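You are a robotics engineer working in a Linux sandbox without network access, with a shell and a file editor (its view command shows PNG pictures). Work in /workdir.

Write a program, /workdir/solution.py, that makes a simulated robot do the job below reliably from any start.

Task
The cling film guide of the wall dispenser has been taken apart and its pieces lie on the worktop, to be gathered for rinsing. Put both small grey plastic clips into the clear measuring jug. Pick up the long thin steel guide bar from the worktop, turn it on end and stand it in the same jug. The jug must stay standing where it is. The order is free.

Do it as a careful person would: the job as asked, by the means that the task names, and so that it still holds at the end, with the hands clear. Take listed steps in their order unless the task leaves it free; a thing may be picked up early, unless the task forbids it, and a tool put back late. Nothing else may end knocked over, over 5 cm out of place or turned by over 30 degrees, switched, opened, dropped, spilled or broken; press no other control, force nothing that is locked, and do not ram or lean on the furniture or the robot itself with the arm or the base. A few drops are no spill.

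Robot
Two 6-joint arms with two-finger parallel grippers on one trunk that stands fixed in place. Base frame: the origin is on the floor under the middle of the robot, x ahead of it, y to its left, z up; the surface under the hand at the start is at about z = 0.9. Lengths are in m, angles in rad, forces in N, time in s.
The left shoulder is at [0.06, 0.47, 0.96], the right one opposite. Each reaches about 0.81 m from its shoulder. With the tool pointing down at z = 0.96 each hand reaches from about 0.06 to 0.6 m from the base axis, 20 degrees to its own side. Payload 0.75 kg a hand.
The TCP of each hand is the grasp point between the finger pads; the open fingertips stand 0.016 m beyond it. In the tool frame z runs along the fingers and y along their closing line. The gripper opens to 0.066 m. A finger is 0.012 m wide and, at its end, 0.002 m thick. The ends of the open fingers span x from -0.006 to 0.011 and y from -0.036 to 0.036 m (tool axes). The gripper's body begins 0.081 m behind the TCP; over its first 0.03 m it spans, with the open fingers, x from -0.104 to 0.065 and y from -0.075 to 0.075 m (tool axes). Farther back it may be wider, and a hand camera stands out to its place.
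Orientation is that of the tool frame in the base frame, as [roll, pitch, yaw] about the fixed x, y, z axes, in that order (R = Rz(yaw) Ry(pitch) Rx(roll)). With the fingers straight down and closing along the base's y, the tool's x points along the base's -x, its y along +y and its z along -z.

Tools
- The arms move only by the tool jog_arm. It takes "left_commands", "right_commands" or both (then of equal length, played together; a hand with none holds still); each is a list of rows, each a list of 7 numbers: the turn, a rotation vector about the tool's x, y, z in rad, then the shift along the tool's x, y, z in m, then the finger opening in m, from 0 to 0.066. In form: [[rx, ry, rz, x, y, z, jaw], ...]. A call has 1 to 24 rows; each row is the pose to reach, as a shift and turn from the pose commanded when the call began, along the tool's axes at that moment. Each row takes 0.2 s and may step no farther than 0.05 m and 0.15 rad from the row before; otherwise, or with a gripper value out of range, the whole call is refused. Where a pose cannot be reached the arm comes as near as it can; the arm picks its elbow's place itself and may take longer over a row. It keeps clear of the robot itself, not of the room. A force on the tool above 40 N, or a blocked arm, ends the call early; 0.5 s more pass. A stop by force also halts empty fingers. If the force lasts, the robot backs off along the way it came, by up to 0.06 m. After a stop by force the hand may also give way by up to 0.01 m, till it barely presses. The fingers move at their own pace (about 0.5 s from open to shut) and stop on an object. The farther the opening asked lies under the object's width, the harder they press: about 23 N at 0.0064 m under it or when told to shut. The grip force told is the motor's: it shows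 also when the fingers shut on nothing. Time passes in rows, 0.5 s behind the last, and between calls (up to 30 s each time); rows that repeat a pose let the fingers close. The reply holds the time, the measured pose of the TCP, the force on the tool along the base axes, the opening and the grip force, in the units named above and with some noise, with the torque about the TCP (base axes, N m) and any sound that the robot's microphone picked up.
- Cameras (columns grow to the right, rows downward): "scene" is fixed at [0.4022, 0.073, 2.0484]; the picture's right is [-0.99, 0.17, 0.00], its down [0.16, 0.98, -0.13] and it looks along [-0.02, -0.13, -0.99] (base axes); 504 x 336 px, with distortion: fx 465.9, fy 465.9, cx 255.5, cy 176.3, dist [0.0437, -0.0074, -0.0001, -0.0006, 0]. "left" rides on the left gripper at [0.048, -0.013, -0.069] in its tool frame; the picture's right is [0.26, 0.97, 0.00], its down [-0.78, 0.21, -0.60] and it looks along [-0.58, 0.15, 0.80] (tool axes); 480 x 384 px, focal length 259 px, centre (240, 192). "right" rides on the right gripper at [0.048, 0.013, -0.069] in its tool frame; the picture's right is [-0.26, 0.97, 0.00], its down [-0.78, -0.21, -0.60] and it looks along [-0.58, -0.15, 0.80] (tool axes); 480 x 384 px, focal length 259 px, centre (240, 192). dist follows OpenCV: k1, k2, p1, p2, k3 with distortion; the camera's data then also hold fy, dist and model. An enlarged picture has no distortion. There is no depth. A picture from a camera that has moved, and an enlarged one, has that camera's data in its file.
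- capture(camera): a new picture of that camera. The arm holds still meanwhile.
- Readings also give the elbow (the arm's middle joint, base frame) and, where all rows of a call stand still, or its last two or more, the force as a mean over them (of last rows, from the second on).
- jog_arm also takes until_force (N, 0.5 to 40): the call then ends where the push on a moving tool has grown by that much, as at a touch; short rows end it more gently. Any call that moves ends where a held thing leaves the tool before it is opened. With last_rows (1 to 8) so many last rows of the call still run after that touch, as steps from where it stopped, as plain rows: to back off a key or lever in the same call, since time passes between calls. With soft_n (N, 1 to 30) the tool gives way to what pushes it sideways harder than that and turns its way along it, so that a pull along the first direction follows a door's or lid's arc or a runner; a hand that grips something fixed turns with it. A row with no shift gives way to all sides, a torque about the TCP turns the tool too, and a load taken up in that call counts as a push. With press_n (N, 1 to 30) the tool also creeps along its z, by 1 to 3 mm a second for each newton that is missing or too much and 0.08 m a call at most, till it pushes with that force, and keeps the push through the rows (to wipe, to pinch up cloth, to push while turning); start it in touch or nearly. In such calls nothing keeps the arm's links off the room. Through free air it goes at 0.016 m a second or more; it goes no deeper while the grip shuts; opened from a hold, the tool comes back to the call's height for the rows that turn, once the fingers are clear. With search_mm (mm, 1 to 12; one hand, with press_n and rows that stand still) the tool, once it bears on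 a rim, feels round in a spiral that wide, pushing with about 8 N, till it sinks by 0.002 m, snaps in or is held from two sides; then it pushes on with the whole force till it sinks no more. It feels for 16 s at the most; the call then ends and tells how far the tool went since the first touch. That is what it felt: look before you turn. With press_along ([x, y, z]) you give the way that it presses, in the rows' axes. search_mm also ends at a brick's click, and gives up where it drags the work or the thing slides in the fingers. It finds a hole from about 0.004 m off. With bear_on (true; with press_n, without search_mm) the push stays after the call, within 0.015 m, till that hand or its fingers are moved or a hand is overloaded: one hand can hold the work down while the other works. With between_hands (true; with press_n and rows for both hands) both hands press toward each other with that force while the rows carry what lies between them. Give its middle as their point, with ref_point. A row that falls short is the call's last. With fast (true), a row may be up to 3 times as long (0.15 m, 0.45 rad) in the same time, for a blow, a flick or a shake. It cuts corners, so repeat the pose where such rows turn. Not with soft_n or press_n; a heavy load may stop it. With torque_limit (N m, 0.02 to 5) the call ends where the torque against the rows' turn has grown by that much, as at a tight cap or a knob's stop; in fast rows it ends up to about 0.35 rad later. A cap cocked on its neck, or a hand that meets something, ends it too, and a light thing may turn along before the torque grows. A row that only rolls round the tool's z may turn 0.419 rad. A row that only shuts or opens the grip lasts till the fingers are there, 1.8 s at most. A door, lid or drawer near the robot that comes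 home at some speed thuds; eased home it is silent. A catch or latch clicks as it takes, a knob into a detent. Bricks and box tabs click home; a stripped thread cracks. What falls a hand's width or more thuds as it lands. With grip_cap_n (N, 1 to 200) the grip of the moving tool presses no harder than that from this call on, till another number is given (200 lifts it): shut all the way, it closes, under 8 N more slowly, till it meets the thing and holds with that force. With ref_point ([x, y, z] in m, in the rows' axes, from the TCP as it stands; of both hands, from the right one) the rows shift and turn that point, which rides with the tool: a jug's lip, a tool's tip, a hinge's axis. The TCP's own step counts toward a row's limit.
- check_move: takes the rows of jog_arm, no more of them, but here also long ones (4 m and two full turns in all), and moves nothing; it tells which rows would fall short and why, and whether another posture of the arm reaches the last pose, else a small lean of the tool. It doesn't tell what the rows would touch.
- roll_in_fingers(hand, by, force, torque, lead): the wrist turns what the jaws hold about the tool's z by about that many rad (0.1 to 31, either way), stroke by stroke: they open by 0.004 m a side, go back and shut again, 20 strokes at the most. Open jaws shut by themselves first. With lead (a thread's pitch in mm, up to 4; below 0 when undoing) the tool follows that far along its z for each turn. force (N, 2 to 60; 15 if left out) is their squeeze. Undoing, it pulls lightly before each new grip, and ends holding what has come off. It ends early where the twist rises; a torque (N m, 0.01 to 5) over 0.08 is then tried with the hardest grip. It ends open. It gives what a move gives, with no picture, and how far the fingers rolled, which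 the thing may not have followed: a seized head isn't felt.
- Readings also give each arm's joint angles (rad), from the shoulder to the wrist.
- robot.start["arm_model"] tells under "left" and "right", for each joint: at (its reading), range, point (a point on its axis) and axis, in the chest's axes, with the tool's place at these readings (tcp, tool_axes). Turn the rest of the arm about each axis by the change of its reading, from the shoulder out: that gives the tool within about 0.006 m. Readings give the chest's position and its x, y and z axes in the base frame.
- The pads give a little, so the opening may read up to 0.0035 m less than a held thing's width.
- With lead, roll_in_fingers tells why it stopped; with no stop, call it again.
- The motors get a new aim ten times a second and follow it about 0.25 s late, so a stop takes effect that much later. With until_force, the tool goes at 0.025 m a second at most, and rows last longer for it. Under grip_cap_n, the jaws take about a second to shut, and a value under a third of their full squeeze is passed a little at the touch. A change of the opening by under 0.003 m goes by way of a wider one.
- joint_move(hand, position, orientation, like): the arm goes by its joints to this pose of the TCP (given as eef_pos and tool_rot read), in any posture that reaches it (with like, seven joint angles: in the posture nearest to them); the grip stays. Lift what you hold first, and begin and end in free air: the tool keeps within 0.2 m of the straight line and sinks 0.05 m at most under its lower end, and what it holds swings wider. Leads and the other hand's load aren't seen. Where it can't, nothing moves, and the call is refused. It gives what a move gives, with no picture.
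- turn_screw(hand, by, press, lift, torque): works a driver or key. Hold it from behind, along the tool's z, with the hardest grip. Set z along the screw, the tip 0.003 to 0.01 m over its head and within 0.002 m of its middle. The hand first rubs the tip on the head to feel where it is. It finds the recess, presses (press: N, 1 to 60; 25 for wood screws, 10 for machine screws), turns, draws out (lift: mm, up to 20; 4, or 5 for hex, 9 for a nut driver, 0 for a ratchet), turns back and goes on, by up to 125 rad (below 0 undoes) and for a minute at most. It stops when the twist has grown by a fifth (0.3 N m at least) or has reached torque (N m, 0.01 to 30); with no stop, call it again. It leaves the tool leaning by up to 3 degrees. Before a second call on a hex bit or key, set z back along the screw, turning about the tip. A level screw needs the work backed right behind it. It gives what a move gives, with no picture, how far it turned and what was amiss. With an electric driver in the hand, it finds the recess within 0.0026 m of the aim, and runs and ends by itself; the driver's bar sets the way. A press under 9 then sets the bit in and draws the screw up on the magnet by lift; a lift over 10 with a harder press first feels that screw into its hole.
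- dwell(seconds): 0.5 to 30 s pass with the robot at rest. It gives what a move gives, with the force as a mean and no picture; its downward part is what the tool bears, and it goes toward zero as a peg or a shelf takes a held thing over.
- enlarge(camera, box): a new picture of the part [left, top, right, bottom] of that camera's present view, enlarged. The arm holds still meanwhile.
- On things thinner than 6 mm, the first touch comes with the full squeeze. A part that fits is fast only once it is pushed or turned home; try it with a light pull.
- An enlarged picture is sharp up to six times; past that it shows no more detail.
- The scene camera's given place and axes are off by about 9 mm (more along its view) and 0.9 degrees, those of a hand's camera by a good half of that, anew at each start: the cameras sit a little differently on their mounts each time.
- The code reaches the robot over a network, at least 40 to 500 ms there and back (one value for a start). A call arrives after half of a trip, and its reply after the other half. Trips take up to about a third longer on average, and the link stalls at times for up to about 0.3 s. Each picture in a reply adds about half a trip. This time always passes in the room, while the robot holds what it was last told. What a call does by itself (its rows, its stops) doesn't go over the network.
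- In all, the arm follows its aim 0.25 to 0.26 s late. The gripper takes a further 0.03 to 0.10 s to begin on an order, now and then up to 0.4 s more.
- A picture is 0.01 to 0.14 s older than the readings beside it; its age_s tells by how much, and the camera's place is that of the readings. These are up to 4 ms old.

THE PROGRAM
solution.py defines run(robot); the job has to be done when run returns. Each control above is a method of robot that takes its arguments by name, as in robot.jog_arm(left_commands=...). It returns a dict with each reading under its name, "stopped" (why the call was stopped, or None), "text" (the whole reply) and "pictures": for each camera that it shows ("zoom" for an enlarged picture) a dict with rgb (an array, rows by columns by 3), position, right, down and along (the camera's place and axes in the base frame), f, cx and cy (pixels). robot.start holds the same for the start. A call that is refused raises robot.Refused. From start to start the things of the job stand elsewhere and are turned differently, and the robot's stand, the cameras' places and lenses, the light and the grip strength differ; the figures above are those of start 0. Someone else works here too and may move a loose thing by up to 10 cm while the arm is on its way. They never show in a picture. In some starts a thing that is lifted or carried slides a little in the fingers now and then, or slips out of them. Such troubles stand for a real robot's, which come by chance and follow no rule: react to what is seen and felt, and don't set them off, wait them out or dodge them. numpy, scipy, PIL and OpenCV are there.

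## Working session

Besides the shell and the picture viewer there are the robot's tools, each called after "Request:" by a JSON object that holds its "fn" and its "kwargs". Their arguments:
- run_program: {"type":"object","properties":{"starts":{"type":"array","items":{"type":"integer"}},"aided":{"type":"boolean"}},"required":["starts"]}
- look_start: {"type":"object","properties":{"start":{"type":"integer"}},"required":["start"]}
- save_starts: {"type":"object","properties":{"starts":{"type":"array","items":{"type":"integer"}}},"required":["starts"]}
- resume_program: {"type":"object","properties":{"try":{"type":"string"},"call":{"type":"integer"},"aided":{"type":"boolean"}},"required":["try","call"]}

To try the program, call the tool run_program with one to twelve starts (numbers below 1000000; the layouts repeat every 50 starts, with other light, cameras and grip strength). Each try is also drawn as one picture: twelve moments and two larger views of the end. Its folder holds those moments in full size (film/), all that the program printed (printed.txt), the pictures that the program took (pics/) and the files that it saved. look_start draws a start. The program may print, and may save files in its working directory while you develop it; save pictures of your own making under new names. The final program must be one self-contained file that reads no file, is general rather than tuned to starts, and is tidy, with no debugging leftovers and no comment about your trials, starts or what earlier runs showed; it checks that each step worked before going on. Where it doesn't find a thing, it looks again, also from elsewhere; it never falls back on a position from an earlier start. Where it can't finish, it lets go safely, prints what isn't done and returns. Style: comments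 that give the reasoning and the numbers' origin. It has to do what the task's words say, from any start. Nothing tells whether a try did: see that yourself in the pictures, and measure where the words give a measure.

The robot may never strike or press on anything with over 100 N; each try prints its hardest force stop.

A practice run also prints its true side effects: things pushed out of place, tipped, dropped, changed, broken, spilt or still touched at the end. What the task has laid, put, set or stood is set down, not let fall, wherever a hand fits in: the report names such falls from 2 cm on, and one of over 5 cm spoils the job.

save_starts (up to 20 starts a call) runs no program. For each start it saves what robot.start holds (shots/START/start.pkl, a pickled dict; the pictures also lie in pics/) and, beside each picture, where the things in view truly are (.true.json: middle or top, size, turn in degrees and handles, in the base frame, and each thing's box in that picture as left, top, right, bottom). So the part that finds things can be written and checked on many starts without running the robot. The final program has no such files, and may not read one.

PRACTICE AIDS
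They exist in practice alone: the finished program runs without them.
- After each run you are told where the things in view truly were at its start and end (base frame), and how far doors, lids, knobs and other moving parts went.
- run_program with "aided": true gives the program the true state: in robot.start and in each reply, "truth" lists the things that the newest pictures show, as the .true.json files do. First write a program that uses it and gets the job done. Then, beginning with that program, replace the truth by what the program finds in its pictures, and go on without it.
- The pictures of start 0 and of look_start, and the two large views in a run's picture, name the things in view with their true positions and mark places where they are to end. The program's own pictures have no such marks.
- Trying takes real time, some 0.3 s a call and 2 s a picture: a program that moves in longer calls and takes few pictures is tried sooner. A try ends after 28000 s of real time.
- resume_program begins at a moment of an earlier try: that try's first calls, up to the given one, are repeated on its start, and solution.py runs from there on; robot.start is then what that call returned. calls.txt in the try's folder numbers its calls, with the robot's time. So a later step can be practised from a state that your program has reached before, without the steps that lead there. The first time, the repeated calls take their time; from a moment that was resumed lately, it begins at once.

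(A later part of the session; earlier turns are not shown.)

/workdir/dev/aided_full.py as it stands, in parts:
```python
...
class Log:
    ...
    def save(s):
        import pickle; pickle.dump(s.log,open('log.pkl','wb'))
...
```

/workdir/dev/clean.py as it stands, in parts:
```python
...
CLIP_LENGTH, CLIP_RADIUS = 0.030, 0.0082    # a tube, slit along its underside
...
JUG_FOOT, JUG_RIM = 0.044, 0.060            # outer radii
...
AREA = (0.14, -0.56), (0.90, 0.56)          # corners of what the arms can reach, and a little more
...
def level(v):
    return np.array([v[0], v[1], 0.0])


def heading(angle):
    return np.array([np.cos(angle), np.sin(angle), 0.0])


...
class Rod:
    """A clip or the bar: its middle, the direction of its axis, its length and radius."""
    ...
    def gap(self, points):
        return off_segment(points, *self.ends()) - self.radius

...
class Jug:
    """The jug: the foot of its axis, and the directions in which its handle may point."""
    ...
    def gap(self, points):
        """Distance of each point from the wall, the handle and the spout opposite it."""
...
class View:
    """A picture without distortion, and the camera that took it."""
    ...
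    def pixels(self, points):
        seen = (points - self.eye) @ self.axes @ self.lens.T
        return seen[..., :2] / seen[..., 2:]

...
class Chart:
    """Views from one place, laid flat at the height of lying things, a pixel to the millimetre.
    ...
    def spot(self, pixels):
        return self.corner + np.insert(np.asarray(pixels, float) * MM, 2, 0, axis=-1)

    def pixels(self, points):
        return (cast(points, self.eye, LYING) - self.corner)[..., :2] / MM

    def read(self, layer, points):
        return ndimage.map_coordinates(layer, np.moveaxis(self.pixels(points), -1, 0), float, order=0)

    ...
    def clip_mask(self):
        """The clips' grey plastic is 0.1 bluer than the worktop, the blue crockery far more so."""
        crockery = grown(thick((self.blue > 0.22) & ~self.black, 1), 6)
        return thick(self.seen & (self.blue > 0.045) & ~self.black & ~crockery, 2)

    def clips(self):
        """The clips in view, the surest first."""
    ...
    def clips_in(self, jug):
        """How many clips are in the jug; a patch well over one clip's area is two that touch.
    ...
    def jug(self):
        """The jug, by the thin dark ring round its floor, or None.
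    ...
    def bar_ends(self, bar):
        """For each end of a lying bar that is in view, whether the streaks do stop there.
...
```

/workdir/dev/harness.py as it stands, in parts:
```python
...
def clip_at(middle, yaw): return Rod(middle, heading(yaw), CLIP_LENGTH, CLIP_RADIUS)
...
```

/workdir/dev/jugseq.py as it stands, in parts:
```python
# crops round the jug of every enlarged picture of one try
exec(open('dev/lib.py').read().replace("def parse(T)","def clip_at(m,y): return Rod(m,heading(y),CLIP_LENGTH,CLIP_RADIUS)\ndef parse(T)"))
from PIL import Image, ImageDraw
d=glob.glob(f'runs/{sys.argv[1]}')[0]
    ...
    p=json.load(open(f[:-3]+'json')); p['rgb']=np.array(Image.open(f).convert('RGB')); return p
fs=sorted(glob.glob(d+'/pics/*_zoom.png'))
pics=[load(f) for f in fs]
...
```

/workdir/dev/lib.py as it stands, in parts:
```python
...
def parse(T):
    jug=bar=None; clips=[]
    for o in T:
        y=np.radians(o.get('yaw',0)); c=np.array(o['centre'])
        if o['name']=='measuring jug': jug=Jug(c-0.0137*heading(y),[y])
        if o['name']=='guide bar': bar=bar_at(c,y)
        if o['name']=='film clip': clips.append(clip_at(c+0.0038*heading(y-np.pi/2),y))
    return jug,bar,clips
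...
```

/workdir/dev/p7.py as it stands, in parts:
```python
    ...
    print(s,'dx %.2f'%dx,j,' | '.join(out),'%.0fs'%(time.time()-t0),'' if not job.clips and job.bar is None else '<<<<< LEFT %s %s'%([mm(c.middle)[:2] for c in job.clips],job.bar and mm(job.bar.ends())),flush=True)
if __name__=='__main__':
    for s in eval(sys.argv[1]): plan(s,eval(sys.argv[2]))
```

View /workdir/dev/m.png

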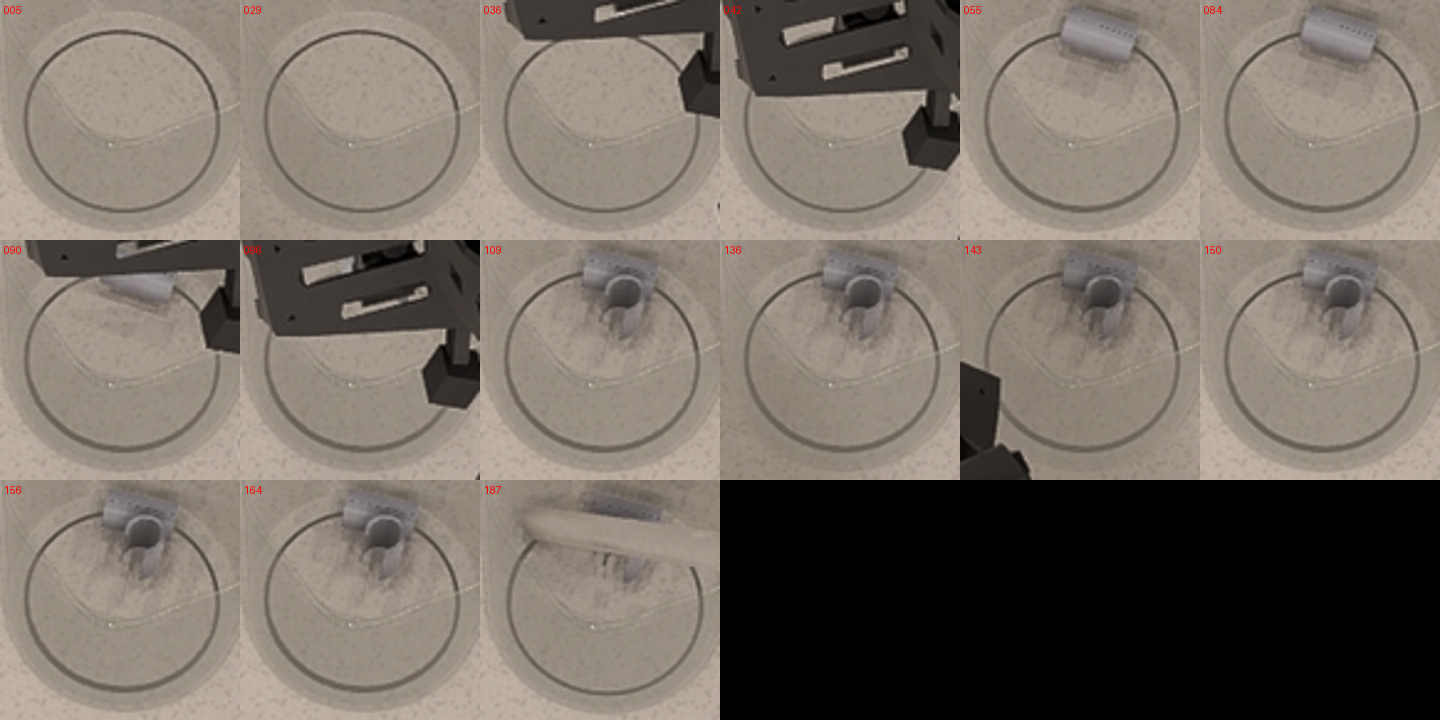

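View /workdir/runs/029_start1015/film.png

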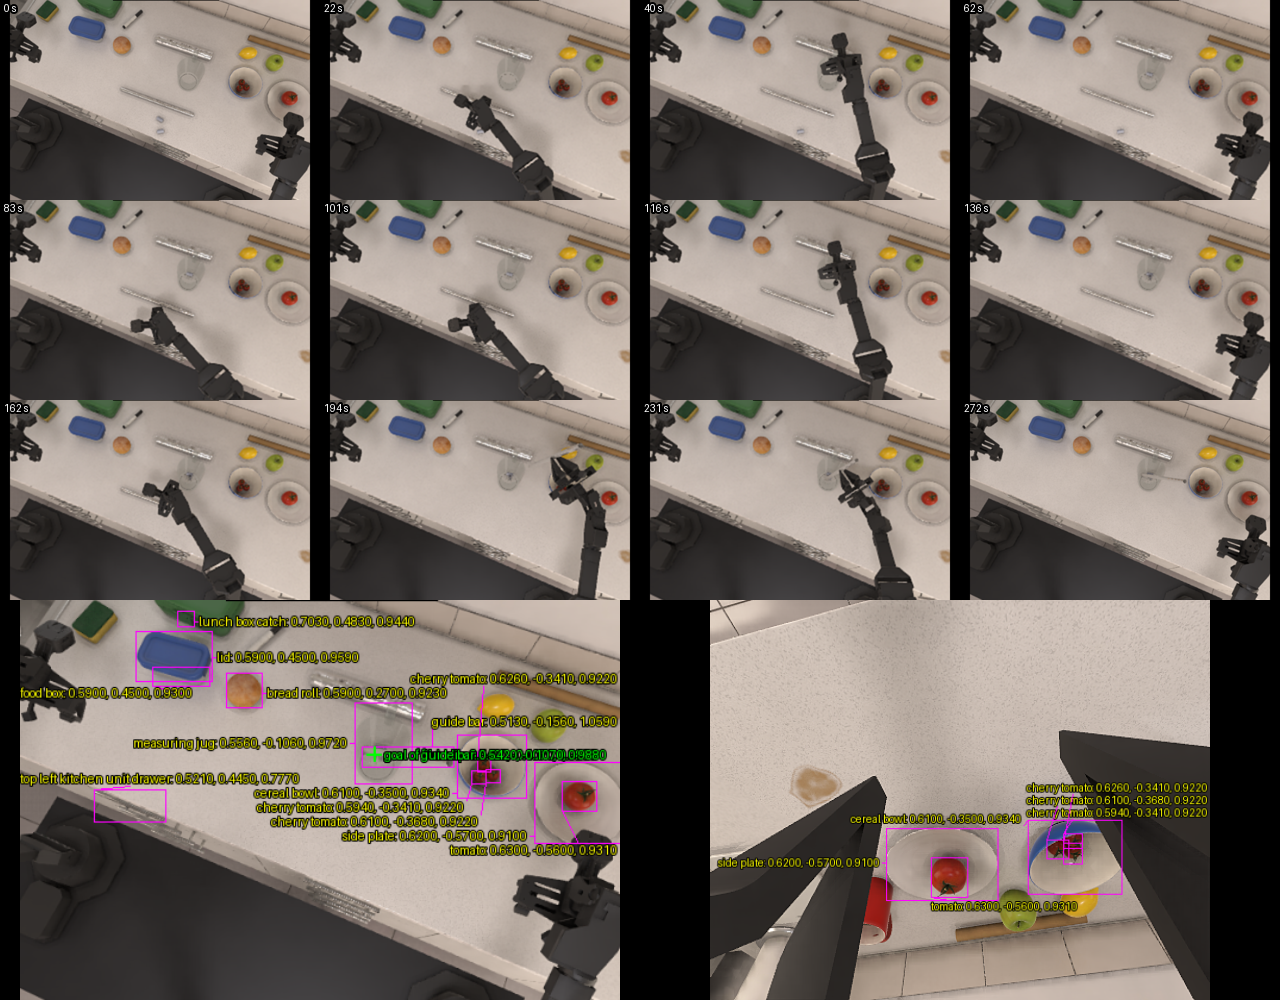

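```bash
cd /workdir; cat src/00_head.py; cat src/10_vision.py
```

```text
"""Gather the two film clips and the guide bar in the measuring jug.

The scene camera finds the things; the hand's own camera guides the last centimetres of each
grasp; the worktop and the jug's floor are found by touch.  The clips go first, because the
standing bar would be in the hand's way.  The scene is looked at afresh before every step, so a
thing that was moved, missed or lost on the way is simply fetched from where it then lies.

Lengths are in m, angles in rad, places in the base frame.
"""
from functools import lru_cache
from itertools import islice, product

import cv2
import numpy as np
from scipy import ndimage
from scipy.optimize import least_squares
from scipy.spatial.transform import Rotation

UP = np.array([0.0, 0.0, 1.0])
DEG, MM = np.pi / 180, 0.001
TOP = 0.9                                   # the worktop's height, from the task

# Sizes of the things, measured on the things themselves.
CLIP_LENGTH, CLIP_RADIUS = 0.030, 0.0082    # a tube, slit along its underside
BAR_LENGTH, BAR_RADIUS = 0.367, 0.007
JUG_HEIGHT, JUG_FLOOR = 0.145, 0.004        # of the rim and of the floor, over the worktop
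JUG_FOOT, JUG_RIM = 0.044, 0.060            # outer radii
JUG_RING = 0.0402                           # radius of the dark line round its floor
HANDLE = np.array([[0.060, 0, 0.125], [0.092, 0, 0.125], [0.092, 0, 0.045]])    # middle lines,
SPOUT = np.array([[0.060, 0, 0.130], [0.073, 0, 0.145]])                        # from the foot
CLUTTER = TOP + 0.07                        # the top of the bowls, boxes and fruit round about
RIM = TOP + JUG_HEIGHT
LYING = TOP + 0.007                         # height of the axis of a clip or bar that lies flat

# The hand, in its tool frame, from the robot's description.
JAW_OPEN = 0.066
TIP = np.array([0.001, 0.0, 0.016])         # the middle between the fingers' ends
PAD = np.array([0.001, 0.0, 0.008])         # where a lying thing's axis is, the tips being down

AREA = (0.14, -0.56), (0.90, 0.56)          # corners of what the arms can reach, and a little more


class Setback(Exception):
    """A step did not work; the job goes on with a fresh look at the scene."""


# ---------------------------------------------------------------- geometry

def unit(v):
    v = np.asarray(v, float)
    return v / np.linalg.norm(v)


def level(v):
    return np.array([v[0], v[1], 0.0])


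def heading(angle):
    return np.array([np.cos(angle), np.sin(angle), 0.0])


def bearing(v):
    return float(np.arctan2(v[1], v[0]))


def turn(axis, angle):
    """Rotation about the x, y or z axis (0, 1, 2)."""
    i, j = (axis + 1) % 3, (axis + 2) % 3
    m = np.eye(3)
    m[i, i] = m[j, j] = np.cos(angle)
    m[j, i] = np.sin(angle)
    m[i, j] = -m[j, i]
    return m


def frame(z, x):
    """Axes as columns: z as given, x as near to the given one as it can be."""
    z = unit(z)
    x = unit(x - (x @ z) * z)
    return np.column_stack([x, np.cross(z, x), z])


def turn_between(first, second):
    """Rotation vector from one orientation to another, in the axes of the first."""
    return Rotation.from_matrix(first.T @ second).as_rotvec()


def pose_between(first, second, part):
    rest = Rotation.from_rotvec(part * turn_between(first[1], second[1])).as_matrix()
    return first[0] + part * (second[0] - first[0]), first[1] @ rest


def shifted(pose, by):
    return pose[0] + by, pose[1]


def placed(points, pose):
    return pose[0] + points @ pose[1].T


def off_segment(points, a, b):
    """Distance of each point from the segment a-b."""
    d = np.subtract(b, a)
    t = np.clip((points - a) @ d / (d @ d), 0, 1)
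    return np.linalg.norm(points - a - t[..., None] * d, axis=-1)


class Rod:
    """A clip or the bar: its middle, the direction of its axis, its length and radius."""

    def __init__(self, middle, axis, length, radius):
        self.middle, self.axis = np.array(middle, float), unit(axis)
        self.length, self.radius = length, radius

    def ends(self):
        return self.middle - self.axis * self.length / 2, self.middle + self.axis * self.length / 2

    def points(self):
        return np.linspace(*self.ends(), max(3, int(self.length / 0.015)))

    def gap(self, points):
        return off_segment(points, *self.ends()) - self.radius

    def in_tool(self, pose):
        return Rod((self.middle - pose[0]) @ pose[1], self.axis @ pose[1], self.length, self.radius)

    def carried(self, pose):
        return Rod(pose[0] + pose[1] @ self.middle, pose[1] @ self.axis, self.length, self.radius)


def bar_at(middle, yaw):
    return Rod(middle, heading(yaw), BAR_LENGTH, BAR_RADIUS)


def bar_in(jug, azimuth, lean=32 * DEG, aside=0.0):
    """The bar leaning in the jug; with its foot at one wall it meets the rim at 32 degrees."""
    side = heading(azimuth)
    axis = side * np.sin(lean) + UP * np.cos(lean)
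    foot = jug.foot + JUG_FLOOR * UP + (BAR_RADIUS - JUG_RING) * side + aside * np.cross(UP, side)
    return Rod(foot + axis * BAR_LENGTH / 2, axis, BAR_LENGTH, BAR_RADIUS)


class Jug:
    """The jug: the foot of its axis, and the directions in which its handle may point."""

    def __init__(self, foot, handles):
        self.foot, self.handles = np.array([foot[0], foot[1], TOP]), np.array(handles)

    def gap(self, points):
        """Distance of each point from the wall, the handle and the spout opposite it."""
        rel = points - self.foot
        out, around = np.hypot(rel[:, 0], rel[:, 1]), np.arctan2(rel[:, 1], rel[:, 0])
        gaps = [off_segment(np.column_stack([out, rel[:, 2]]), (JUG_FOOT, 0.0), (JUG_RIM, JUG_HEIGHT))]
        facing = np.cos(around[:, None] - self.handles)
        for cosine, line, half_width in ((facing.max(axis=1), HANDLE, 0.01), (-facing.min(axis=1), SPOUT, 0.0)):
            local = np.column_stack([out * cosine, out * np.sqrt(1 - cosine ** 2), rel[:, 2]])
            gaps += [off_segment(local, a, b) - half_width for a, b in zip(line, line[1:])]
        return np.min(gaps, axis=0)


# ---------------------------------------------------------------- seeing

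def blur(picture, sigma):
    return cv2.GaussianBlur(picture.astype(np.float32), (0, 0), sigma)


def disc(radius):
    return cv2.getStructuringElement(cv2.MORPH_ELLIPSE, (2 * radius + 1, 2 * radius + 1))


def grown(mask, radius):
    return cv2.dilate(mask.astype(np.uint8), disc(radius)) > 0


def thick(mask, radius):
    """The parts of a mask that a disc of this radius fits in."""
    return cv2.morphologyEx(mask.astype(np.uint8), cv2.MORPH_OPEN, disc(radius)) > 0


def large(mask, area):
    """The connected parts of a mask that have at least this many pixels."""
    parts, _ = ndimage.label(mask)
    return mask & (np.bincount(parts.ravel())[parts] >= area)


def shrunk(picture, times):
    return cv2.resize(picture.astype(np.float32), None, fx=1 / times, fy=1 / times,
                      interpolation=cv2.INTER_AREA)


def spread(colours, known, sigma):
    """A smooth field through the known pixels, carried on over the others."""
    total = cv2.resize(blur(shrunk(np.dstack([colours * known[..., None], known]), 4), sigma / 4),
                       known.shape[::-1])
    return total[..., :3] / (total[..., 3:] + 1e-6)


def ringed(layer, radius):
    """How much higher the layer is on a thin ring round each pixel than on both sides of it."""
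    off = np.abs(np.hypot(*np.mgrid[-50:51, -50:51]) - radius / MM)
    on, beside = np.exp(-off ** 2 / 2), np.exp(-(off - 4.5) ** 2 / 2)
    return cv2.filter2D(np.float32(layer), -1, on / on.sum() - beside / beside.sum())


def cast(points, eye, height):
    """Where the rays from the eye through the points meet a level plane."""
    return eye + (points - eye) * (height - eye[2]) / (points[..., 2:] - eye[2])


def circle(radius, height, count=24):
    return np.array([heading(a) * radius + UP * height for a in np.arange(count) * 2 * np.pi / count])


class View:
    """A picture without distortion, and the camera that took it."""

    def __init__(self, picture):
        # As logarithms, brightness and colour cast are mere offsets; the 6 calms the grain in black.
        self.light = np.log(picture["rgb"].astype(np.float32) + 6)
        self.eye = np.array(picture["position"], float)
        self.axes = np.column_stack([picture["right"], picture["down"], picture["along"]])
        self.lens = np.array([[picture["f"], 0, picture["cx"] - 0.5],
                              [0, picture["f"], picture["cy"] - 0.5], [0, 0, 1]])

    def pixels(self, points):
        seen = (points - self.eye) @ self.axes @ self.lens.T
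        return seen[..., :2] / seen[..., 2:]

    def flat(self, corner, shape):
        """The picture laid on the level plane through `corner`, and which part of that it covers."""
        warp = self.lens @ self.axes.T @ np.column_stack([[0, MM, 0], [MM, 0, 0], corner - self.eye])
        how = dict(M=warp, dsize=shape[::-1], flags=cv2.INTER_LINEAR | cv2.WARP_INVERSE_MAP)
        ahead = warp[2, 0] * np.arange(shape[1]) + warp[2, 1] * np.arange(shape[0])[:, None] + warp[2, 2] > 0
        seen = cv2.warpPerspective(np.ones(self.light.shape[:2], np.float32), **how) > 0.5
        return cv2.warpPerspective(self.light, borderMode=cv2.BORDER_REPLICATE, **how), seen & ahead

    def fingertip(self, expected, way, radius):
        """The pixel of a black finger that lies farthest along `way` near the expected one.

        Returns None where the black runs on to the edge of the search, as before a dark ground.
        """
        grey = self.light.mean(axis=2)
        rows, columns = np.nonzero(large(thick(grey < np.percentile(grey, 80) - 0.7, 1), 3000))
        off = np.column_stack([columns, rows]) - expected
        off = off[np.linalg.norm(off, axis=1) < radius]
        if len(off) == 0:
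            return None
        ahead = off @ unit(way)
        tip = off[ahead > ahead.max() - 1].mean(axis=0)
        return expected + tip + unit(way) if np.linalg.norm(tip) < 0.85 * radius else None


class Chart:
    """Views from one place, laid flat at the height of lying things, a pixel to the millimetre.

    Rows run along x and columns along y.  Each pixel is told as its difference from the bare
    worktop there: `shade` in brightness, `blue` and `green` in tint (0.1 is a tenth).
    """

    def __init__(self, views, low, high):
        self.corner, self.eye = np.array([low[0], low[1], LYING]), views[0].eye
        shape = tuple(4 * int(round((high[i] - low[i]) / MM / 4)) for i in (0, 1))
        whole, self.seen = views[0].flat(self.corner, shape)
        light = whole.copy()
        for view in views[1:]:              # enlarged parts: each has an exposure of its own
            part, seen = view.flat(self.corner, shape)
            light[seen] = (part + spread(whole - part, seen & self.seen, 40))[seen]
        if not self.seen.any():
            raise Setback("the camera does not see the worktop")

        # The worktop is the commonest bright colour; then it is followed into light and shadow.
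        smooth, colours = blur(light, 1.5), light[self.seen][::7]
        grey = colours.mean(axis=1)
        worktop = np.median(colours[grey >= np.percentile(grey, 85) - 0.5], axis=0)
        for shade, tint, sigma in ((0.45, 0.13, 40), (0.12, 0.05, 30)):
            off = smooth - worktop
            bare = self.seen & (np.abs(off.mean(axis=2)) < shade) & (np.ptp(off, axis=2) < tint)
            worktop = worktop + spread(light - worktop, bare, sigma)
        self.shade = blur((light - worktop).mean(axis=2), 0.7)
        red, green, blue = cv2.split(blur(light - worktop, 1.0))
        self.blue, self.green = blue - (red + green) / 2, green - (red + blue) / 2
        # The robot is black, under half as bright as the worktop; nothing shows behind it.  The
        # inside of an upturned clip is as dark, but even two of them cover under 1000 pixels.
        self.black = large(thick(self.shade < -0.75, 2), 1000)
        self.open = self.seen & ~grown(self.black | ~self.seen, 3)

    def spot(self, pixels):
        return self.corner + np.insert(np.asarray(pixels, float) * MM, 2, 0, axis=-1)

    def pixels(self, points):
        return (cast(points, self.eye, LYING) - self.corner)[..., :2] / MM

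    def read(self, layer, points):
        return ndimage.map_coordinates(layer, np.moveaxis(self.pixels(points), -1, 0), float, order=0)

    def slant(self, point):
        """The angle from the vertical at which a point is seen."""
        return np.arccos(unit(self.eye - point)[2])

    def covered(self, points):
        """Mask of what a convex thing with these points hides."""
        mask = np.zeros(self.seen.shape, np.uint8)
        cv2.fillConvexPoly(mask, cv2.convexHull(self.pixels(points)[:, ::-1].round().astype(np.int32)), 1)
        return mask > 0

    # ---- clips

    def clip_mask(self):
        """The clips' grey plastic is 0.1 bluer than the worktop, the blue crockery far more so."""
        crockery = grown(thick((self.blue > 0.22) & ~self.black, 1), 6)
        return thick(self.seen & (self.blue > 0.045) & ~self.black & ~crockery, 2)

    def clips(self):
        """The clips in view, the surest first."""
        parts, _ = ndimage.label(self.clip_mask())
        found = []
        for index, box in enumerate(ndimage.find_objects(parts), 1):
            box = tuple(slice(max(0, side.start - 12), side.stop + 12) for side in box)
            part, blue = parts[box] == index, self.blue[box]
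            around = grown(part, 10) & ~grown(part, 4) & self.open[box] & (parts[box] == 0)
            # A clip covers 500 pixels when it lies, 200 on end; a bluish shadow has no clear edge.
            if not 150 < part.sum() < 1600 or around.sum() < 50:
                continue
            ground = np.median(blue[around])
            if np.median(blue[part]) < ground + 0.05 or np.percentile(blue[part], 95) > ground + 0.17:
                continue
            if np.percentile(self.shade[box][part], 25) > 0:    # a glint; grey is darker than the worktop
                continue
            points = self.spot(np.argwhere(part) + [box[0].start, box[1].start])
            fits = [self.fit_clip(points)]
            if fits[0][1] > 0.002 and part.sum() > 700:     # two that touch
                rel = points - points.mean(axis=0)
                side = rel @ np.linalg.svd(rel, full_matrices=False)[2][0] > 0
                fits = [self.fit_clip(points[half]) for half in (side, ~side)]
            found += fits
        # A whole clip fits its outline to 0.0015 m; where the view goes into its mouth, to 0.003 at
        # 45 degrees aslant and 0.0045 at 60.  One that is partly hidden fits worse.
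        return [clip for clip, misfit in sorted(found, key=lambda fit: fit[1])
                if misfit < np.interp(self.slant(clip.middle) / DEG, (37, 40, 60), (0.0028, 0.004, 0.006))]

    def fit_clip(self, points):
        """The clip, lying or on end, whose outline reaches as far as these points; and the misfit."""
        ways, middle = circle(1.0, 0.0), points.mean(axis=0)
        on_end = np.vstack([circle(CLIP_RADIUS, end * CLIP_LENGTH / 2) for end in (-1, 1)])
        lying = np.maximum(on_end[:, ::-1], [-1, -1, TOP - LYING])
        shapes = [(heading(yaw), lying @ turn(2, yaw).T) for yaw in np.arange(0, 180, 3) * DEG]
        shapes.append((UP, on_end + UP * (TOP + CLIP_LENGTH / 2 - LYING)))
        reach, fits = (points @ ways.T).max(axis=0), []
        for axis, shape in shapes:
            miss = reach - (cast(middle + shape, self.eye, LYING) @ ways.T).max(axis=0)
            shift = 2 * miss @ ways / len(ways)
            rest = miss - ways @ shift
            fits.append((Rod(middle + shift, axis, CLIP_LENGTH, CLIP_RADIUS),
                         rest.std() + 0.3 * abs(rest.mean()) + 0.0005 * axis[2]))
        return min(fits, key=lambda fit: fit[1])

    def clips_in(self, jug):
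        """How many clips are in the jug; a patch well over one clip's area is two that touch.

        One on end may show only as a thin blue ring: that scores 0.03, the jug's floor 0.013.
        """
        mask = self.clip_mask() & grown(self.covered(jug.foot + circle(JUG_FOOT, 0.0)), 30)
        parts, count = ndimage.label(mask)
        patches = [self.spot(np.argwhere(parts == index + 1)) for index in range(count)]
        areas = np.array([len(patch) for patch in patches if JUG_FOOT + 0.002 > np.linalg.norm(
            level(cast(patch.mean(axis=0), self.eye, TOP + 0.012) - jug.foot))])
        floor = self.covered(jug.foot + circle(JUG_FOOT, CLIP_LENGTH)) & ~grown(large(mask, 80), 7)
        rings = ringed(self.blue * ~grown(large(mask, 80), 3), CLIP_RADIUS - 0.0007)
        on_end = ndimage.label(grown(floor & (rings > 0.02), 4))[1]
        return min(2, int((areas >= 80).sum() + (areas > 700).sum() + on_end))

    # ---- jug

    def jug(self):
        """The jug, by the thin dark ring round its floor, or None.

        The ring is 0.2 darker than its sides, the worktop's speckles far less; a whole ring
        scores 0.1, and nothing else over 0.035.  Round fruit has an edge as well, but is coloured.
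        The camera's errors of height and lens change its size by up to 3 per cent.
        """
        line = np.minimum(cv2.morphologyEx(self.shade, cv2.MORPH_BLACKHAT, disc(3)), 0.15) * self.open
        plain = cv2.blur(np.float32(np.hypot(self.blue, self.green) > 0.25), (61, 61)) < 0.2
        score = np.max([ringed(line, JUG_RING * size) for size in np.linspace(0.95, 1.05, 6)], axis=0) * plain
        best = np.unravel_index(score.argmax(), score.shape)
        shown = self.read(self.open, self.spot(best) + circle(JUG_RING, 0.0)).mean()
        if score[best] < max(0.035, 0.05 * shown):
            return None
        foot = level(cast(self.spot(best), self.eye, TOP + JUG_FLOOR / 2)) + TOP * UP
        return Jug(foot, self.handles(foot))

    def behind_jug(self, foot):
        return self.covered(foot + np.vstack([circle(JUG_FOOT, 0.0), circle(JUG_RIM, JUG_HEIGHT)]))

    def handles(self, foot):
        """The directions in which the handle may point: its clear plastic is 0.012 greener than
        what lies beside it.  Where it would be hidden, the picture speaks neither for nor against.
        """
        plain = self.open & ~grown(self.behind_jug(foot), 4) & (np.abs(self.green) < 0.03)
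        line = np.vstack([np.linspace(a, b, 12) for a, b in zip(HANDLE, HANDLE[1:])])
        angles = np.arange(0, 360, 6) * DEG
        points = np.array([[foot + line @ turn(2, angle + side * DEG).T for side in (0, -20, 20)]
                           for angle in angles])
        shown, green = self.read(plain, points) > 0.99, self.read(blur(self.green, 2), points)
        beside = (green * shown)[:, 1:].sum(axis=1) / np.maximum(1, shown[:, 1:].sum(axis=1))
        votes = (np.clip(green[:, 0] - beside, 0, 0.01) - 0.004) * shown[:, 0]
        score = votes.sum(axis=1)
        return angles[score > score.max() - 0.025]

    # ---- bar

    def streaks(self):
        """The direction of the streaks at each pixel, as a complex number at twice their angle.

        Steel mirrors the room as streaks along its length.  With the angle doubled, both sides
        of a streak add up, while the worktop's speckles cancel.
        """
        slope = (cv2.Sobel(self.shade, -1, 0, 1) + 1j * cv2.Sobel(self.shade, -1, 1, 0)) / 8
        size = np.abs(slope) + 1e-9
        return -np.minimum(size / 0.05, 1) * (slope / size) ** 2 * self.open

    def band(self, yaws, length, ends, step, allowed):
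        """The best place for a streaky band as wide as the bar: its score, middle and yaw.

        Streaks beside the band (the foil roll, the drawers' handles) count against it, and with
        `ends` also those that run on past it (the worktop's edge).  `step` is the search's grid
        in pixels, `allowed` a mask for the middle.
        """
        streaks = self.streaks()
        cosine, sine = shrunk(streaks.real, step), shrunk(streaks.imag, step)
        half = int((length / 2 + 0.045) / MM / step)
        x, y = np.mgrid[-half:half + 1, -half:half + 1] * MM * step
        allowed = shrunk(allowed, step) > 0.5
        best = -1.0, None, None
        for yaw in yaws:
            along, across = np.abs(x * np.cos(yaw) + y * np.sin(yaw)), np.abs(y * np.cos(yaw) - x * np.sin(yaw))
            strip = np.clip((0.011 - across) / 0.006, 0, 1)
            inside, past = strip * (along < length / 2), strip * (np.abs(along - length / 2 - 0.022) < 0.02)
            beside = (np.abs(across - 0.023) < 0.007) & (along < length / 2)
            kernel = (inside - ends * past) / inside.sum() - 1.5 * beside / beside.sum()
            score = cv2.filter2D(cosine * np.cos(2 * yaw) + sine * np.sin(2 * yaw), -1, kernel,
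                                 borderType=cv2.BORDER_CONSTANT) * allowed
            at = np.unravel_index(score.argmax(), score.shape)
            if score[at] > best[0]:
                best = score[at], self.spot((np.array(at) + 0.5) * step - 0.5), yaw
        return best

    def bar(self):
        """The bar, if it lies in view and within the arms' reach; then it scores 0.4 or more.

        A stretch of the worktop's edge may come near that, but has no two ends of its own.
        """
        allowed, found = np.zeros(self.seen.shape, bool), []
        allowed[:int((0.75 - self.corner[0]) / MM)] = True
        while len(found) < 3 and not (found and sum(self.bar_ends(found[-1])) == 2):
            score, middle, yaw = self.band(np.arange(0, 180, 1.5) * DEG, BAR_LENGTH, 2.0, 2, allowed)
            if score < 0.3:
                break
            found.append(bar_at(middle, yaw))
            allowed &= ~grown(self.covered(found[-1].points()), 20)
        return max(found, key=lambda bar: sum(self.bar_ends(bar)), default=None)

    def bar_ends(self, bar):
        """For each end of a lying bar that is in view, whether the streaks do stop there.

        At a true end they drop by 0.45 or more; 0.03 m off it, by 0.15 at most.
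        """
        along = (self.streaks() * np.exp(-2j * bearing(bar.axis))).real
        patch = np.array([bar.axis * a + np.cross(UP, bar.axis) * b for a, b in
                          product(np.arange(-10, 11) * MM, np.arange(-8, 9) * MM)])
        stops = []
        for way in (-bar.axis, bar.axis):
            inside, past = (bar.middle + way * (BAR_LENGTH / 2 + out) + patch for out in (-0.016, 0.016))
            if self.read(self.open, np.vstack([inside, past])).mean() > 0.9:
                stops.append(self.read(along, inside).mean() - max(0, self.read(along, past).mean()) > 0.25)
        return stops

    def bar_near(self, bar, point):
        """The bar as a hand sees it: a stretch near `point` tells its side and yaw, or None."""
        x, y = np.ogrid[:self.seen.shape[0], :self.seen.shape[1]]
        row, column = self.pixels(point)
        yaws = bearing(bar.axis) + np.arange(-18, 19) * DEG
        score, middle, yaw = self.band(yaws, 0.14, 0.0, 1, np.hypot(x - row, y - column) < 55)
        if score < 0.25:
            return None
        axis = heading(yaw)
        return bar_at(middle + axis * ((point - middle) @ axis + (bar.middle - point) @ bar.axis), yaw)

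    def changed(self, earlier, near):
        """How surely (0 to 1) each pixel near a point shows a thing that the earlier chart lacks.

        Upright, the bar mirrors the worktop and hardly stands out.  But the worktop's speckles
        cancel between two pictures, down to the camera's grain, except where it hides them: there
        three times as much is left, and more.  Only fine detail counts, as shadows are soft.
        """
        both = self.open & earlier.open
        step = self.shade - earlier.shade
        fine = blur(np.abs(step - blur(step, 2.5)), 1.7) + 1e-4
        grain = np.percentile(fine[self.covered(near + circle(0.08, 0.0))], 30)
        return np.where(both, np.clip(np.log2(fine / grain / 1.8), 0, 1), 0.5)

    def bare(self, jug):
        """Distance of each pixel from anything but bare worktop."""
        busy = ~self.open | (np.abs(blur(self.shade, 1.5)) > 0.15) | self.covered(jug.foot + circle(JUG_FOOT, 0.0))
        return ndimage.distance_transform_edt(~busy) * MM

    def held_foot(self, bar, jug, earlier):
        """Where the foot of the held bar is, taking its height as expected; None if unseen.

        It is sought as the round end of a band of changed pixels that comes from the hand.  Only
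        bare worktop has a vote: where there is contrast, the arm's shadow makes changes too.
        """
        foot = bar.ends()[0]
        at = self.pixels(foot)
        radius = BAR_RADIUS / MM * (self.eye[2] - LYING) / (self.eye[2] - foot[2])
        toward = self.pixels(bar.middle) - at
        bare = earlier.bare(jug)
        vote = (2 * self.changed(earlier, foot) - 1) * (bare > 0.004)
        grid = np.moveaxis(np.mgrid[-50:51, -50:51], 0, -1).astype(float)
        x, y = np.ogrid[:vote.shape[0], :vote.shape[1]]
        off = np.hypot(x - at[0], y - at[1])
        best = 0.0, None
        for angle in bearing(toward) + np.linspace(-1, 1, 13) * np.arctan2(50, np.linalg.norm(toward)):
            way = heading(angle)[:2]
            out = off_segment(grid, np.zeros(2), 40 * way) - radius - 2
            inside, around = out < 0, (out > 3) & (out < 12) & (grid @ way < 20)
            score = cv2.filter2D(vote.astype(np.float32), -1, inside / inside.sum() - around / around.sum())
            score = (score / 2 - 0.1 * (off / 70) ** 2) * (off < 80)
            if score.max() > best[0]:
                best = score.max(), np.unravel_index(score.argmax(), score.shape)
        if best[0] < 0.6 or bare[best[1]] < 0.016:          # the bar may run on unseen from there
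            return None
        return cast(self.spot(best[1]), self.eye, foot[2])

    def leaning_bar(self, jug, earlier):
        """The bar if it stands in the jug, its foot at one wall and its side on the rim opposite."""
        changed, best = blur(self.changed(earlier, jug.foot), 2), (0.0, None)
        for azimuth, lean, aside in product(np.arange(0, 360, 3) * DEG, (27, 32, 37), (-0.012, 0, 0.012)):
            bar = bar_in(jug, azimuth, lean * DEG, aside)
            points = bar.points()[4:]       # the foot is dimmed by the jug
            shown = self.read(self.open, points)
            spacing = np.linalg.norm(np.diff(self.pixels(points), axis=0), axis=1).mean() * MM
            score = ((self.read(changed, points) - 0.6) * shown).sum() * spacing
            if score > best[0]:
                best = score, bar
        # Even leaning toward the camera, it shows over 0.08 m; that scores 0.03.
        return best[1] if best[0] > 0.02 else None

    # ---- everything else

    def clutter(self):
        """A function for the distance of points from the crockery and food, which are coloured."""
        coloured = large(self.open & (np.hypot(self.blue, self.green) > 0.25), 200)
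        away = ndimage.distance_transform_edt(~coloured) * MM

        def gap(points):
            at = self.pixels(points * [1, 1, 0] + (CLUTTER - 0.02) * UP).astype(int)
            rows, columns = np.clip(at, 0, np.array(away.shape) - 1).T
            return np.hypot(away[rows, columns], np.maximum(0, points[:, 2] - CLUTTER))
        return gap


class Overhead:
    """The scene camera.  Enlarged three times, it has about a pixel to the millimetre."""

    def __init__(self, robot):
        self.robot = robot
        self.size = np.array(robot.start["pictures"]["scene"]["rgb"].shape[1::-1])
        self.shift = np.zeros(3)            # brings what it sees to where the hands find it

    def view(self, low, high):
        box = [int(round(v)) for v in (*low, *high)]
        view = View(self.robot.enlarge(camera="scene", box=box)["pictures"]["zoom"])
        view.eye += self.shift
        return view

    def chart(self, points=None):
        """The worktop: the whole picture, and those ninths of it enlarged that hold the points."""
        if points is None:
            points = np.array(list(product(*(np.linspace(a, b, 12)[1:-1] for a, b in zip(*AREA)), [TOP])))
        views = [self.view((0, 0), self.size)]
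        at = np.clip(views[0].pixels(points), 0, self.size)
        for corner in product((0.0, 0.32, 0.64), repeat=2):
            low, high = self.size * corner, self.size * np.add(corner, 0.36)
            if np.all((at >= low) & (at <= high), axis=1).any():
                views.append(self.view(low, high))
        return Chart(views, *AREA)
```

```bash
cd /workdir; cat dev/lib.py; cat dev/build.sh; cat dev/ed.py; ls runs | cut -d_ -f1 | uniq -c | tr '\n' ' '; ls dev
```

```text
import sys,time; sys.path.insert(0,'/workdir/dev')
from util import *; from mont import montage
for f in sorted(glob.glob('/workdir/src/[0-9]*.py')): exec(compile(open(f).read(),f,'exec'))
def parse(T):
    jug=bar=None; clips=[]
    for o in T:
        y=np.radians(o.get('yaw',0)); c=np.array(o['centre'])
        if o['name']=='measuring jug': jug=Jug(c-0.0137*heading(y),[y])
        if o['name']=='guide bar': bar=bar_at(c,y)
        if o['name']=='film clip': clips.append(clip_at(c+0.0038*heading(y-np.pi/2),y))
    return jug,bar,clips
def dang(a,b,p=180): return (np.degrees(a-b)+p/2)%p-p/2
def mm(v): return np.round(1000*np.array(v)).astype(int).tolist()
RUNS=['010_start1','010_start2','010_start3','007_start4','010_start6','010_start7','010_start9','007_start10']
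def old_chart(run):
    L,P=run_pics(run); V=[View(pickle.load(open('shots/%s/start.pkl'%run.split('start')[1],'rb'))['pictures']['scene'])]; T={}
    for i,t,p,r,l in P:
        if t=='survey':
            V.append(View(p))
            for o in r['truth']: T[o['name'],tuple(o['centre'])]=o
    return Chart(V,(0.14,-0.56),(0.9,0.56)),parse(T.values())
def report(ch,T):
    jug,bar,clips=T; j=ch.jug(); s,m,y=ch.band(np.arange(0,180,1.5)*DEG,BAR_LENGTH,2.0,2,ch.seen); C=ch.clips()
    out='jug '+(str(mm(j.foot-jug.foot)[:2])+' h %s n%d'%(np.round([dang(j.handles,jug.handles[0],360).min(),dang(j.handles,jug.handles[0],360).max()]),len(j.handles)) if j and jug else 'NONE')
    out+=' bar %.2f %s %.1f'%(s,mm(m-bar.middle)[:2],dang(y,bearing(bar.axis))) if bar else ' nobar %.2f'%s
    for c in C:
        t=min(clips,key=lambda k:np.linalg.norm(k.middle-c.middle)); out+=' clip %s %.0f'%(mm(c.middle-t.middle)[:2],dang(bearing(c.axis),bearing(t.axis)))
    return out+('' if len(C)==len(clips) else '  <<<<< %d of %d'%(len(C),len(clips)))
def states(run):
    L,P=run_pics(run); S=pickle.load(open(f'/workdir/runs/{run}/state.pkl','rb'))
    return [(k,a,b,d,[x for x in P if a<=x[0]<b]) for k,a,b,d in S],L,P
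def scene_chart(pics):
    V=[View(p[2]) for p in pics if 'zoom' in p[2]['file']]
    return Chart(V,*AREA)
def featim(ch,b,mask=None):
    im=np.stack([128+ch.blue[b]*700,128+(ch.green[b]*1500 if mask is None else mask[b]*100),200+ch.shade[b]*200],-1).clip(0,255).astype('u1')
    return im[::-1,::-1].copy()
def box(ch,p,r):
    a,b=ch.pixels(p).astype(int); return slice(max(0,a-r),a+r),slice(max(0,b-r),b+r)
#!/bin/bash
cd /workdir; cat src/[0-9]*.py > dev/clean.py
if [ "$1" = final ]; then cp dev/clean.py solution.py; else cat dev/clean.py dev/harness.py > solution.py; fi
python -c "import ast;ast.parse(open('solution.py').read())" && wc -l solution.py
def sub(f,a,b):
    s=open(f).read(); assert s.count(a)==1,(f,a,s.count(a)); open(f,'w').write(s.replace(a,b))
def between(f,a,b,new):
    s=open(f).read(); i=s.index(a); j=s.index(b,i+1); open(f,'w').write(s[:i]+new+s[j:])
H,V,A,P,J=['/workdir/src/'+n for n in('00_head.py','10_vision.py','20_arm.py','40_plan.py','50_job.py')]
      1 003       1 004       1 005       1 006       8 007       1 008       1 009       6 010       2 011       6 012       6 013       8 014      10 015      10 016       6 017       4 018       5 019      10 020      10 021       6 022       1 023      10 024       1 025       5 026       6 027      10 028      10 029 aided_full.py
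aided_job.py
base.py
build.sh
calls.py
clean.py
e30.py
e31.py
e32.py
e33.py
e34.py
e35.py
e36.py
e37.py
e38.py
e39.py
e40.py
e41.py
e42.py
e43.py
e44.py
e45.py
e46.py
e47.py
e48.py
e49.py
ed.py
endview.py
exp2.py
exp3.py
exp4.py
f_slant.py
faults.py
feet.pkl
feet.py
final_v1.py
final_v2.py
harness.py
jugseq.py
kin.py
lib.py
m.png
m0.png
mkfoot.py
mont.py
n.sh
n2.sh
p2.py
p5.py
p6.py
p7.py
p8.py
p9.py
plan_test.py
probe46.py
s1.py
s2.py
s3.py
s4.py
s5.py
s6.py
s7.py
s8.py
s9.py
sights.py
t1.py
t2.py
t3.py
t4.py
t5.py
util.py
v1.py
v10.py
v11.py
v12.py
v13.py
v14.py
v15.py
v16.py
v17.py
v18.py
v2.py
v20.py
v21.py
v22.py
v23.py
v24.py
v25.py
v26.py
v27.py
v28.py
v29.py
v3.py
v30.py
v4.py
v5.py
v6.py
v7.py
v8.py
v9.py
```

```bash
cd /workdir; cat > dev/c1.py <<'EOF'
# cache the jug's neighbourhood of every survey of the recent runs
exec(open('dev/lib.py').read().replace("def parse(T)","def clip_at(m,y): return Rod(m,heading(y),CLIP_LENGTH,CLIP_RADIUS)\ndef parse(T)"))
from PIL import Image
from multiprocessing import Pool
def load(f):
    p=json.load(open(f[:-3]+'json')); p['rgb']=np.array(Image.open(f).convert('RGB')); return p
def work(d):
    fs=sorted(glob.glob(d+'/pics/*_zoom.png')); groups=[]
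    for f in fs:
        if json.load(open(f[:-3]+'json'))['f']<700: groups.append([])
        if groups: groups[-1].append(f)
    out=[]
    for g in groups:
        if len(g)<6: continue
        V=[View(load(f)) for f in g]; ch=Chart(V,*AREA); jug=ch.jug()
        if jug is None: continue
        bar=ch.bar(); lies=bool(bar and sum(ch.bar_ends(bar))==2 and bar.gap(jug.foot)>JUG_FOOT/2)
        a,b=ch.pixels(jug.foot).astype(int); a0,b0=max(0,a-110),max(0,b-110); s=(slice(a0,a+110),slice(b0,b+110))
        n=len([c for c in ch.clips() if np.linalg.norm(level(c.middle-jug.foot))>JUG_FOOT])
        k=ch.clips_in(jug)
        out.append(dict(run=d[5:],first=g[0][-12:-9],lies=lies,out=n,old=k,foot=jug.foot,eye=ch.eye,corner=ch.spot([a0,b0]),
             **{k:getattr(ch,k)[s].copy() for k in('seen','shade','blue','green','black','open')}))
    return out
if __name__=='__main__':
    ds=[d for d in sorted(glob.glob('runs/0*')) if int(d[5:8])>=int(sys.argv[1])]
    with Pool(4) as p: R=p.map(work,ds)
    pickle.dump(R,open('dev/jugs.pkl','wb'))
    for r in R:
        if r: print(r[0]['run'],' '.join('%s%d+%d'%('' if x['lies'] else 'B',x['old'],x['out']) for x in r))
EOF
nproc; time python dev/c1.py 15 > dev/c1.txt; awk '{printf "%s | ", $0} NR%3==0{print ""}' dev/c1.txt | sed 's/_start/:/g'
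```

```text
2
Still running in the background as job /tmp/bash_jobs.1000/44c410a4f54e (pid 9729).
```

```bash
cat /tmp/bash_jobs.1000/44c410a4f54e/stdout /tmp/bash_jobs.1000/44c410a4f54e/stderr
```

```text
2
015:10 0+2 1+1 1+1 2+0 B2+0 | 015:15 0+3 0+3 0+3 1+2 2+1 B2+1 | 015:17 0+2 0+2 0+2 0+2 1+1 2+0 B2+0 | 
015:18 0+2 1+1 2+0 B1+0 | 015:19 0+2 1+1 1+1 2+0 B2+0 | 015:20 0+2 1+1 2+0 B2+0 | 
015:21 0+2 1+1 2+0 B2+0 | 015:22 0+2 0+2 1+1 B1+1 B2+0 | 015:23 0+2 0+2 1+1 2+0 B2+0 | 
015:24 0+2 0+2 0+2 0+2 0+2 0+2 0+2 0+2 0+2 0+2 0+2 0+2 0+2 0+2 0+2 0+2 0+2 0+2 0+2 0+2 0+2 | 016:24 0+2 0+2 1+1 2+0 B2+0 | 016:25 0+2 0+2 0+2 1+1 2+0 B2+0 | 
016:26 0+2 0+2 1+1 2+0 B2+0 | 016:27 0+2 1+1 2+0 B2+0 | 016:28 0+2 0+2 0+2 0+2 1+1 2+0 B2+0 | 
016:29 0+2 1+1 2+0 B2+0 | 016:30 0+2 0+2 0+2 1+1 2+0 B2+0 | 016:31 0+2 0+2 0+2 1+1 2+0 B1+0 | 
016:32 0+2 1+1 2+0 B2+0 | 016:33 0+2 0+2 1+1 1+1 2+0 B2+0 | 017:34 0+2 1+1 1+1 2+0 B2+0 | 
017:35 0+3 0+3 0+2 0+2 1+2 2+1 2+1 B2+1 | 017:36 B0+2 B0+2 B0+1 B1+0 1+0 B2+0 | 017:37 0+2 1+1 2+0 2+0 B1+0 | 
017:38 0+2 0+2 0+2 1+1 2+0 B2+0 | 017:39 0+2 1+1 B1+1 | 018:39 0+2 1+1 1+1 2+0 B2+0 | 
018:50 0+2 1+1 1+1 2+0 B2+1 | 018:57 0+2 0+2 0+2 0+2 0+2 0+2 0+2 1+1 1+1 2+0 B2+0 | 018:89 0+2 0+2 1+1 1+1 2+0 B2+0 | 
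019:52 0+2 1+1 2+0 B2+0 | 019:54 0+2 0+2 0+2 1+1 2+0 B2+0 | 019:57 0+2 0+2 0+2 1+1 1+1 1+1 2+0 B2+0 | 
019:65 0+2 0+2 0+2 0+2 1+1 2+0 B2+0 | 019:71 0+3 0+3 0+3 1+2 2+1 B2+0 | 020:139 0+2 0+2 1+1 1+1 1+1 1+1 1+1 1+1 1+1 2+0 B2+0 | 
020:53 0+2 0+2 1+1 1+1 2+0 B2+0 | 020:60 0+2 0+2 0+2 1+1 1+1 2+0 B2+0 | 020:62 0+2 1+1 1+1 2+0 B2+0 | 
020:66 0+2 0+2 1+1 2+0 B2+0 | 020:72 0+2 1+1 1+1 2+0 B2+0 | 020:73 0+2 0+2 0+2 1+1 2+0 B1+0 | 
020:79 0+4 1+3 1+3 1+3 2+2 B2+0 | 020:85 0+2 1+1 2+0 B2+0 | 020:86 B0+2 B1+1 B2+0 B2+0 | 
021:110 0+2 1+1 2+0 B2+0 | 021:136 B0+2 B0+2 B1+1 B2+0 B2+0 | 021:139 0+2 1+1 1+1 2+0 B2+0 | 
021:189 0+2 0+2 0+2 0+2 1+1 1+1 B1+1 | 021:51 0+2 1+1 2+0 B2+0 | 021:55 B0+2 B1+1 B2+0 B2+0 | 
021:58 0+2 0+2 0+2 1+1 2+0 B2+0 | 021:64 0+2 0+2 0+2 1+1 2+0 B2+0 | 021:68 0+3 1+2 2+1 B1+1 | 
021:79 0+4 1+3 2+1 B2+1 | 022:110 0+2 0+2 1+1 2+0 B2+0 | 022:124 0+2 1+1 1+1 2+0 B1+0 | 
022:189 0+2 1+1 1+1 2+0 B2+0 | 022:239 0+2 1+1 1+1 2+0 B2+0 | 022:52 0+2 0+2 1+1 2+0 B2+0 | 
022:77 0+2 1+1 2+0 B2+0 | 023:103 0+2 0+2 0+2 1+1 1+1 B1+1 | 024:40 0+2 1+1 2+0 B2+0 | 
024:41 0+3 1+1 2+1 B2+1 | 024:42 0+2 0+2 0+2 1+1 2+0 B2+0 | 024:43 0+2 0+2 1+1 2+0 B2+0 | 
024:44 0+2 0+2 0+2 0+2 1+1 1+1 2+0 B2+0 | 024:45 0+2 0+2 1+1 2+0 B2+0 | 024:46 0+2 0+2 0+2 1+1 2+0 B2+0 | 
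024:47 0+2 0+2 0+2 1+1 1+1 1+1 2+0 B2+0 | 024:48 0+2 0+2 1+1 2+0 B2+0 | 024:49 0+2 1+1 2+0 B2+0 | 
025:46 0+2 0+2 0+2 1+1 1+1 2+0 B2+0 | 026:105 B0+2 B0+2 B0+2 B0+2 B1+1 B2+0 B2+0 | 026:108 0+2 0+2 0+2 0+2 1+1 2+0 B2+0 | 
026:117 0+2 0+2 0+2 1+1 2+0 B2+0 | 026:46 0+2 0+2 0+2 1+1 2+0 B2+0 | 026:96 0+2 0+2 1+1 2+0 B2+0 | 
027:253 0+2 0+2 0+2 0+2 1+1 1+1 2+0 B2+0 | 027:272 0+2 1+1 1+1 2+0 B2+0 | 027:286 B0+2 B1+1 B2+0 B2+0 | 
027:289 0+2 0+2 0+2 0+2 0+2 1+1 1+1 2+0 B2+0 | 027:294 0+2 1+1 1+1 2+0 B2+0 | 027:297 0+2 0+2 0+2 1+1 1+1 2+0 B2+0 | 
028:1000 0+2 1+1 1+1 2+0 B2+0 | 028:1001 0+2 1+1 2+0 B2+0 | 028:1002 0+2 1+1 1+1 2+0 B2+0 | 
028:1003 0+2 0+2 1+1 1+1 2+0 B2+0 | 028:1004 0+2 1+1 2+0 B2+0 | 028:1005 0+2 1+1 1+1 2+0 B2+0 | 
028:1006 0+3 0+3 0+3 1+2 1+2 2+1 B2+1 | 028:1007 0+2 0+2 0+2 1+1 1+1 2+0 B1+0 | 028:1008 0+2 2+1 2+1 1+0 B2+0 | 
028:1009 0+2 0+2 1+1 2+0 B2+0 | 029:1010 0+2 1+1 1+1 2+0 B2+0 | 029:1011 0+2 0+2 0+2 0+2 1+1 2+0 B2+0 | 
029:1012 0+2 1+1 1+0 B1+0 | 029:1013 0+2 0+2 0+2 1+1 2+0 B2+0 | 029:1014 0+2 1+1 1+1 1+1 2+0 B2+0 | 
029:1015 0+2 1+1 1+0 B1+0 | 029:1016 0+2 1+1 2+0 B2+0 | 029:1017 0+2 0+2 0+2 1+1 2+0 B2+0 B2+0 | 
029:1018 0+2 0+1 2+0 B1+0 | 029:1019 0+2 0+2 0+2 0+2 1+1 2+0 B2+0 | 
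real	18m0.383s
user	35m2.267s
sys	0m27.317s
```

```bash
cd /workdir; cat > dev/c2.py <<'EOF'
exec(open('dev/lib.py').read().replace("def parse(T)","def clip_at(m,y): return Rod(m,heading(y),CLIP_LENGTH,CLIP_RADIUS)\ndef parse(T)"))
from PIL import Image, ImageDraw
R={r[0]['run'].replace('_start',':'):r for r in pickle.load(open('dev/jugs.pkl','rb')) if r}
def mk(x):
    ch=Chart.__new__(Chart)
    for k in('seen','shade','blue','green','black','open','corner','eye'): setattr(ch,k,x[k])
    return ch,Jug(x['foot'],[0])
def tile(key,i,mask=None):
    ch,jug=mk(R[key][i]); a,b=ch.pixels(jug.foot).astype(int); s=(slice(a-60,a+60),slice(b-60,b+60))
    g=(200+ch.shade[s]*200).clip(0,255); bl=(128+ch.blue[s]*900).clip(0,255); m=(ch.clip_mask() if mask is None else mask)[s]*255.
    im=Image.fromarray(np.vstack([g[::-1,::-1],bl[::-1,::-1],m[::-1,::-1]]).astype('u1')).resize((200,600),Image.BICUBIC).convert('RGB')
    ImageDraw.Draw(im).text((2,2),'%s #%d %d'%(key,i,(m>0).sum()),fill=(255,0,0)); return im
def show(L):
    T=[tile(*x) for x in L]; m=Image.new('RGB',(200*len(T),600))
    for i,t in enumerate(T): m.paste(t,(200*i,0))
    m.save('dev/m.png')
if __name__=='__main__':
    show([('028:1008',1),('028:1008',3),('029:1012',1),('029:1012',2),('029:1015',1),('029:1015',2),('029:1018',1),('029:1018',2)])
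EOF
python dev/c2.py
```

```text
(no output)
```

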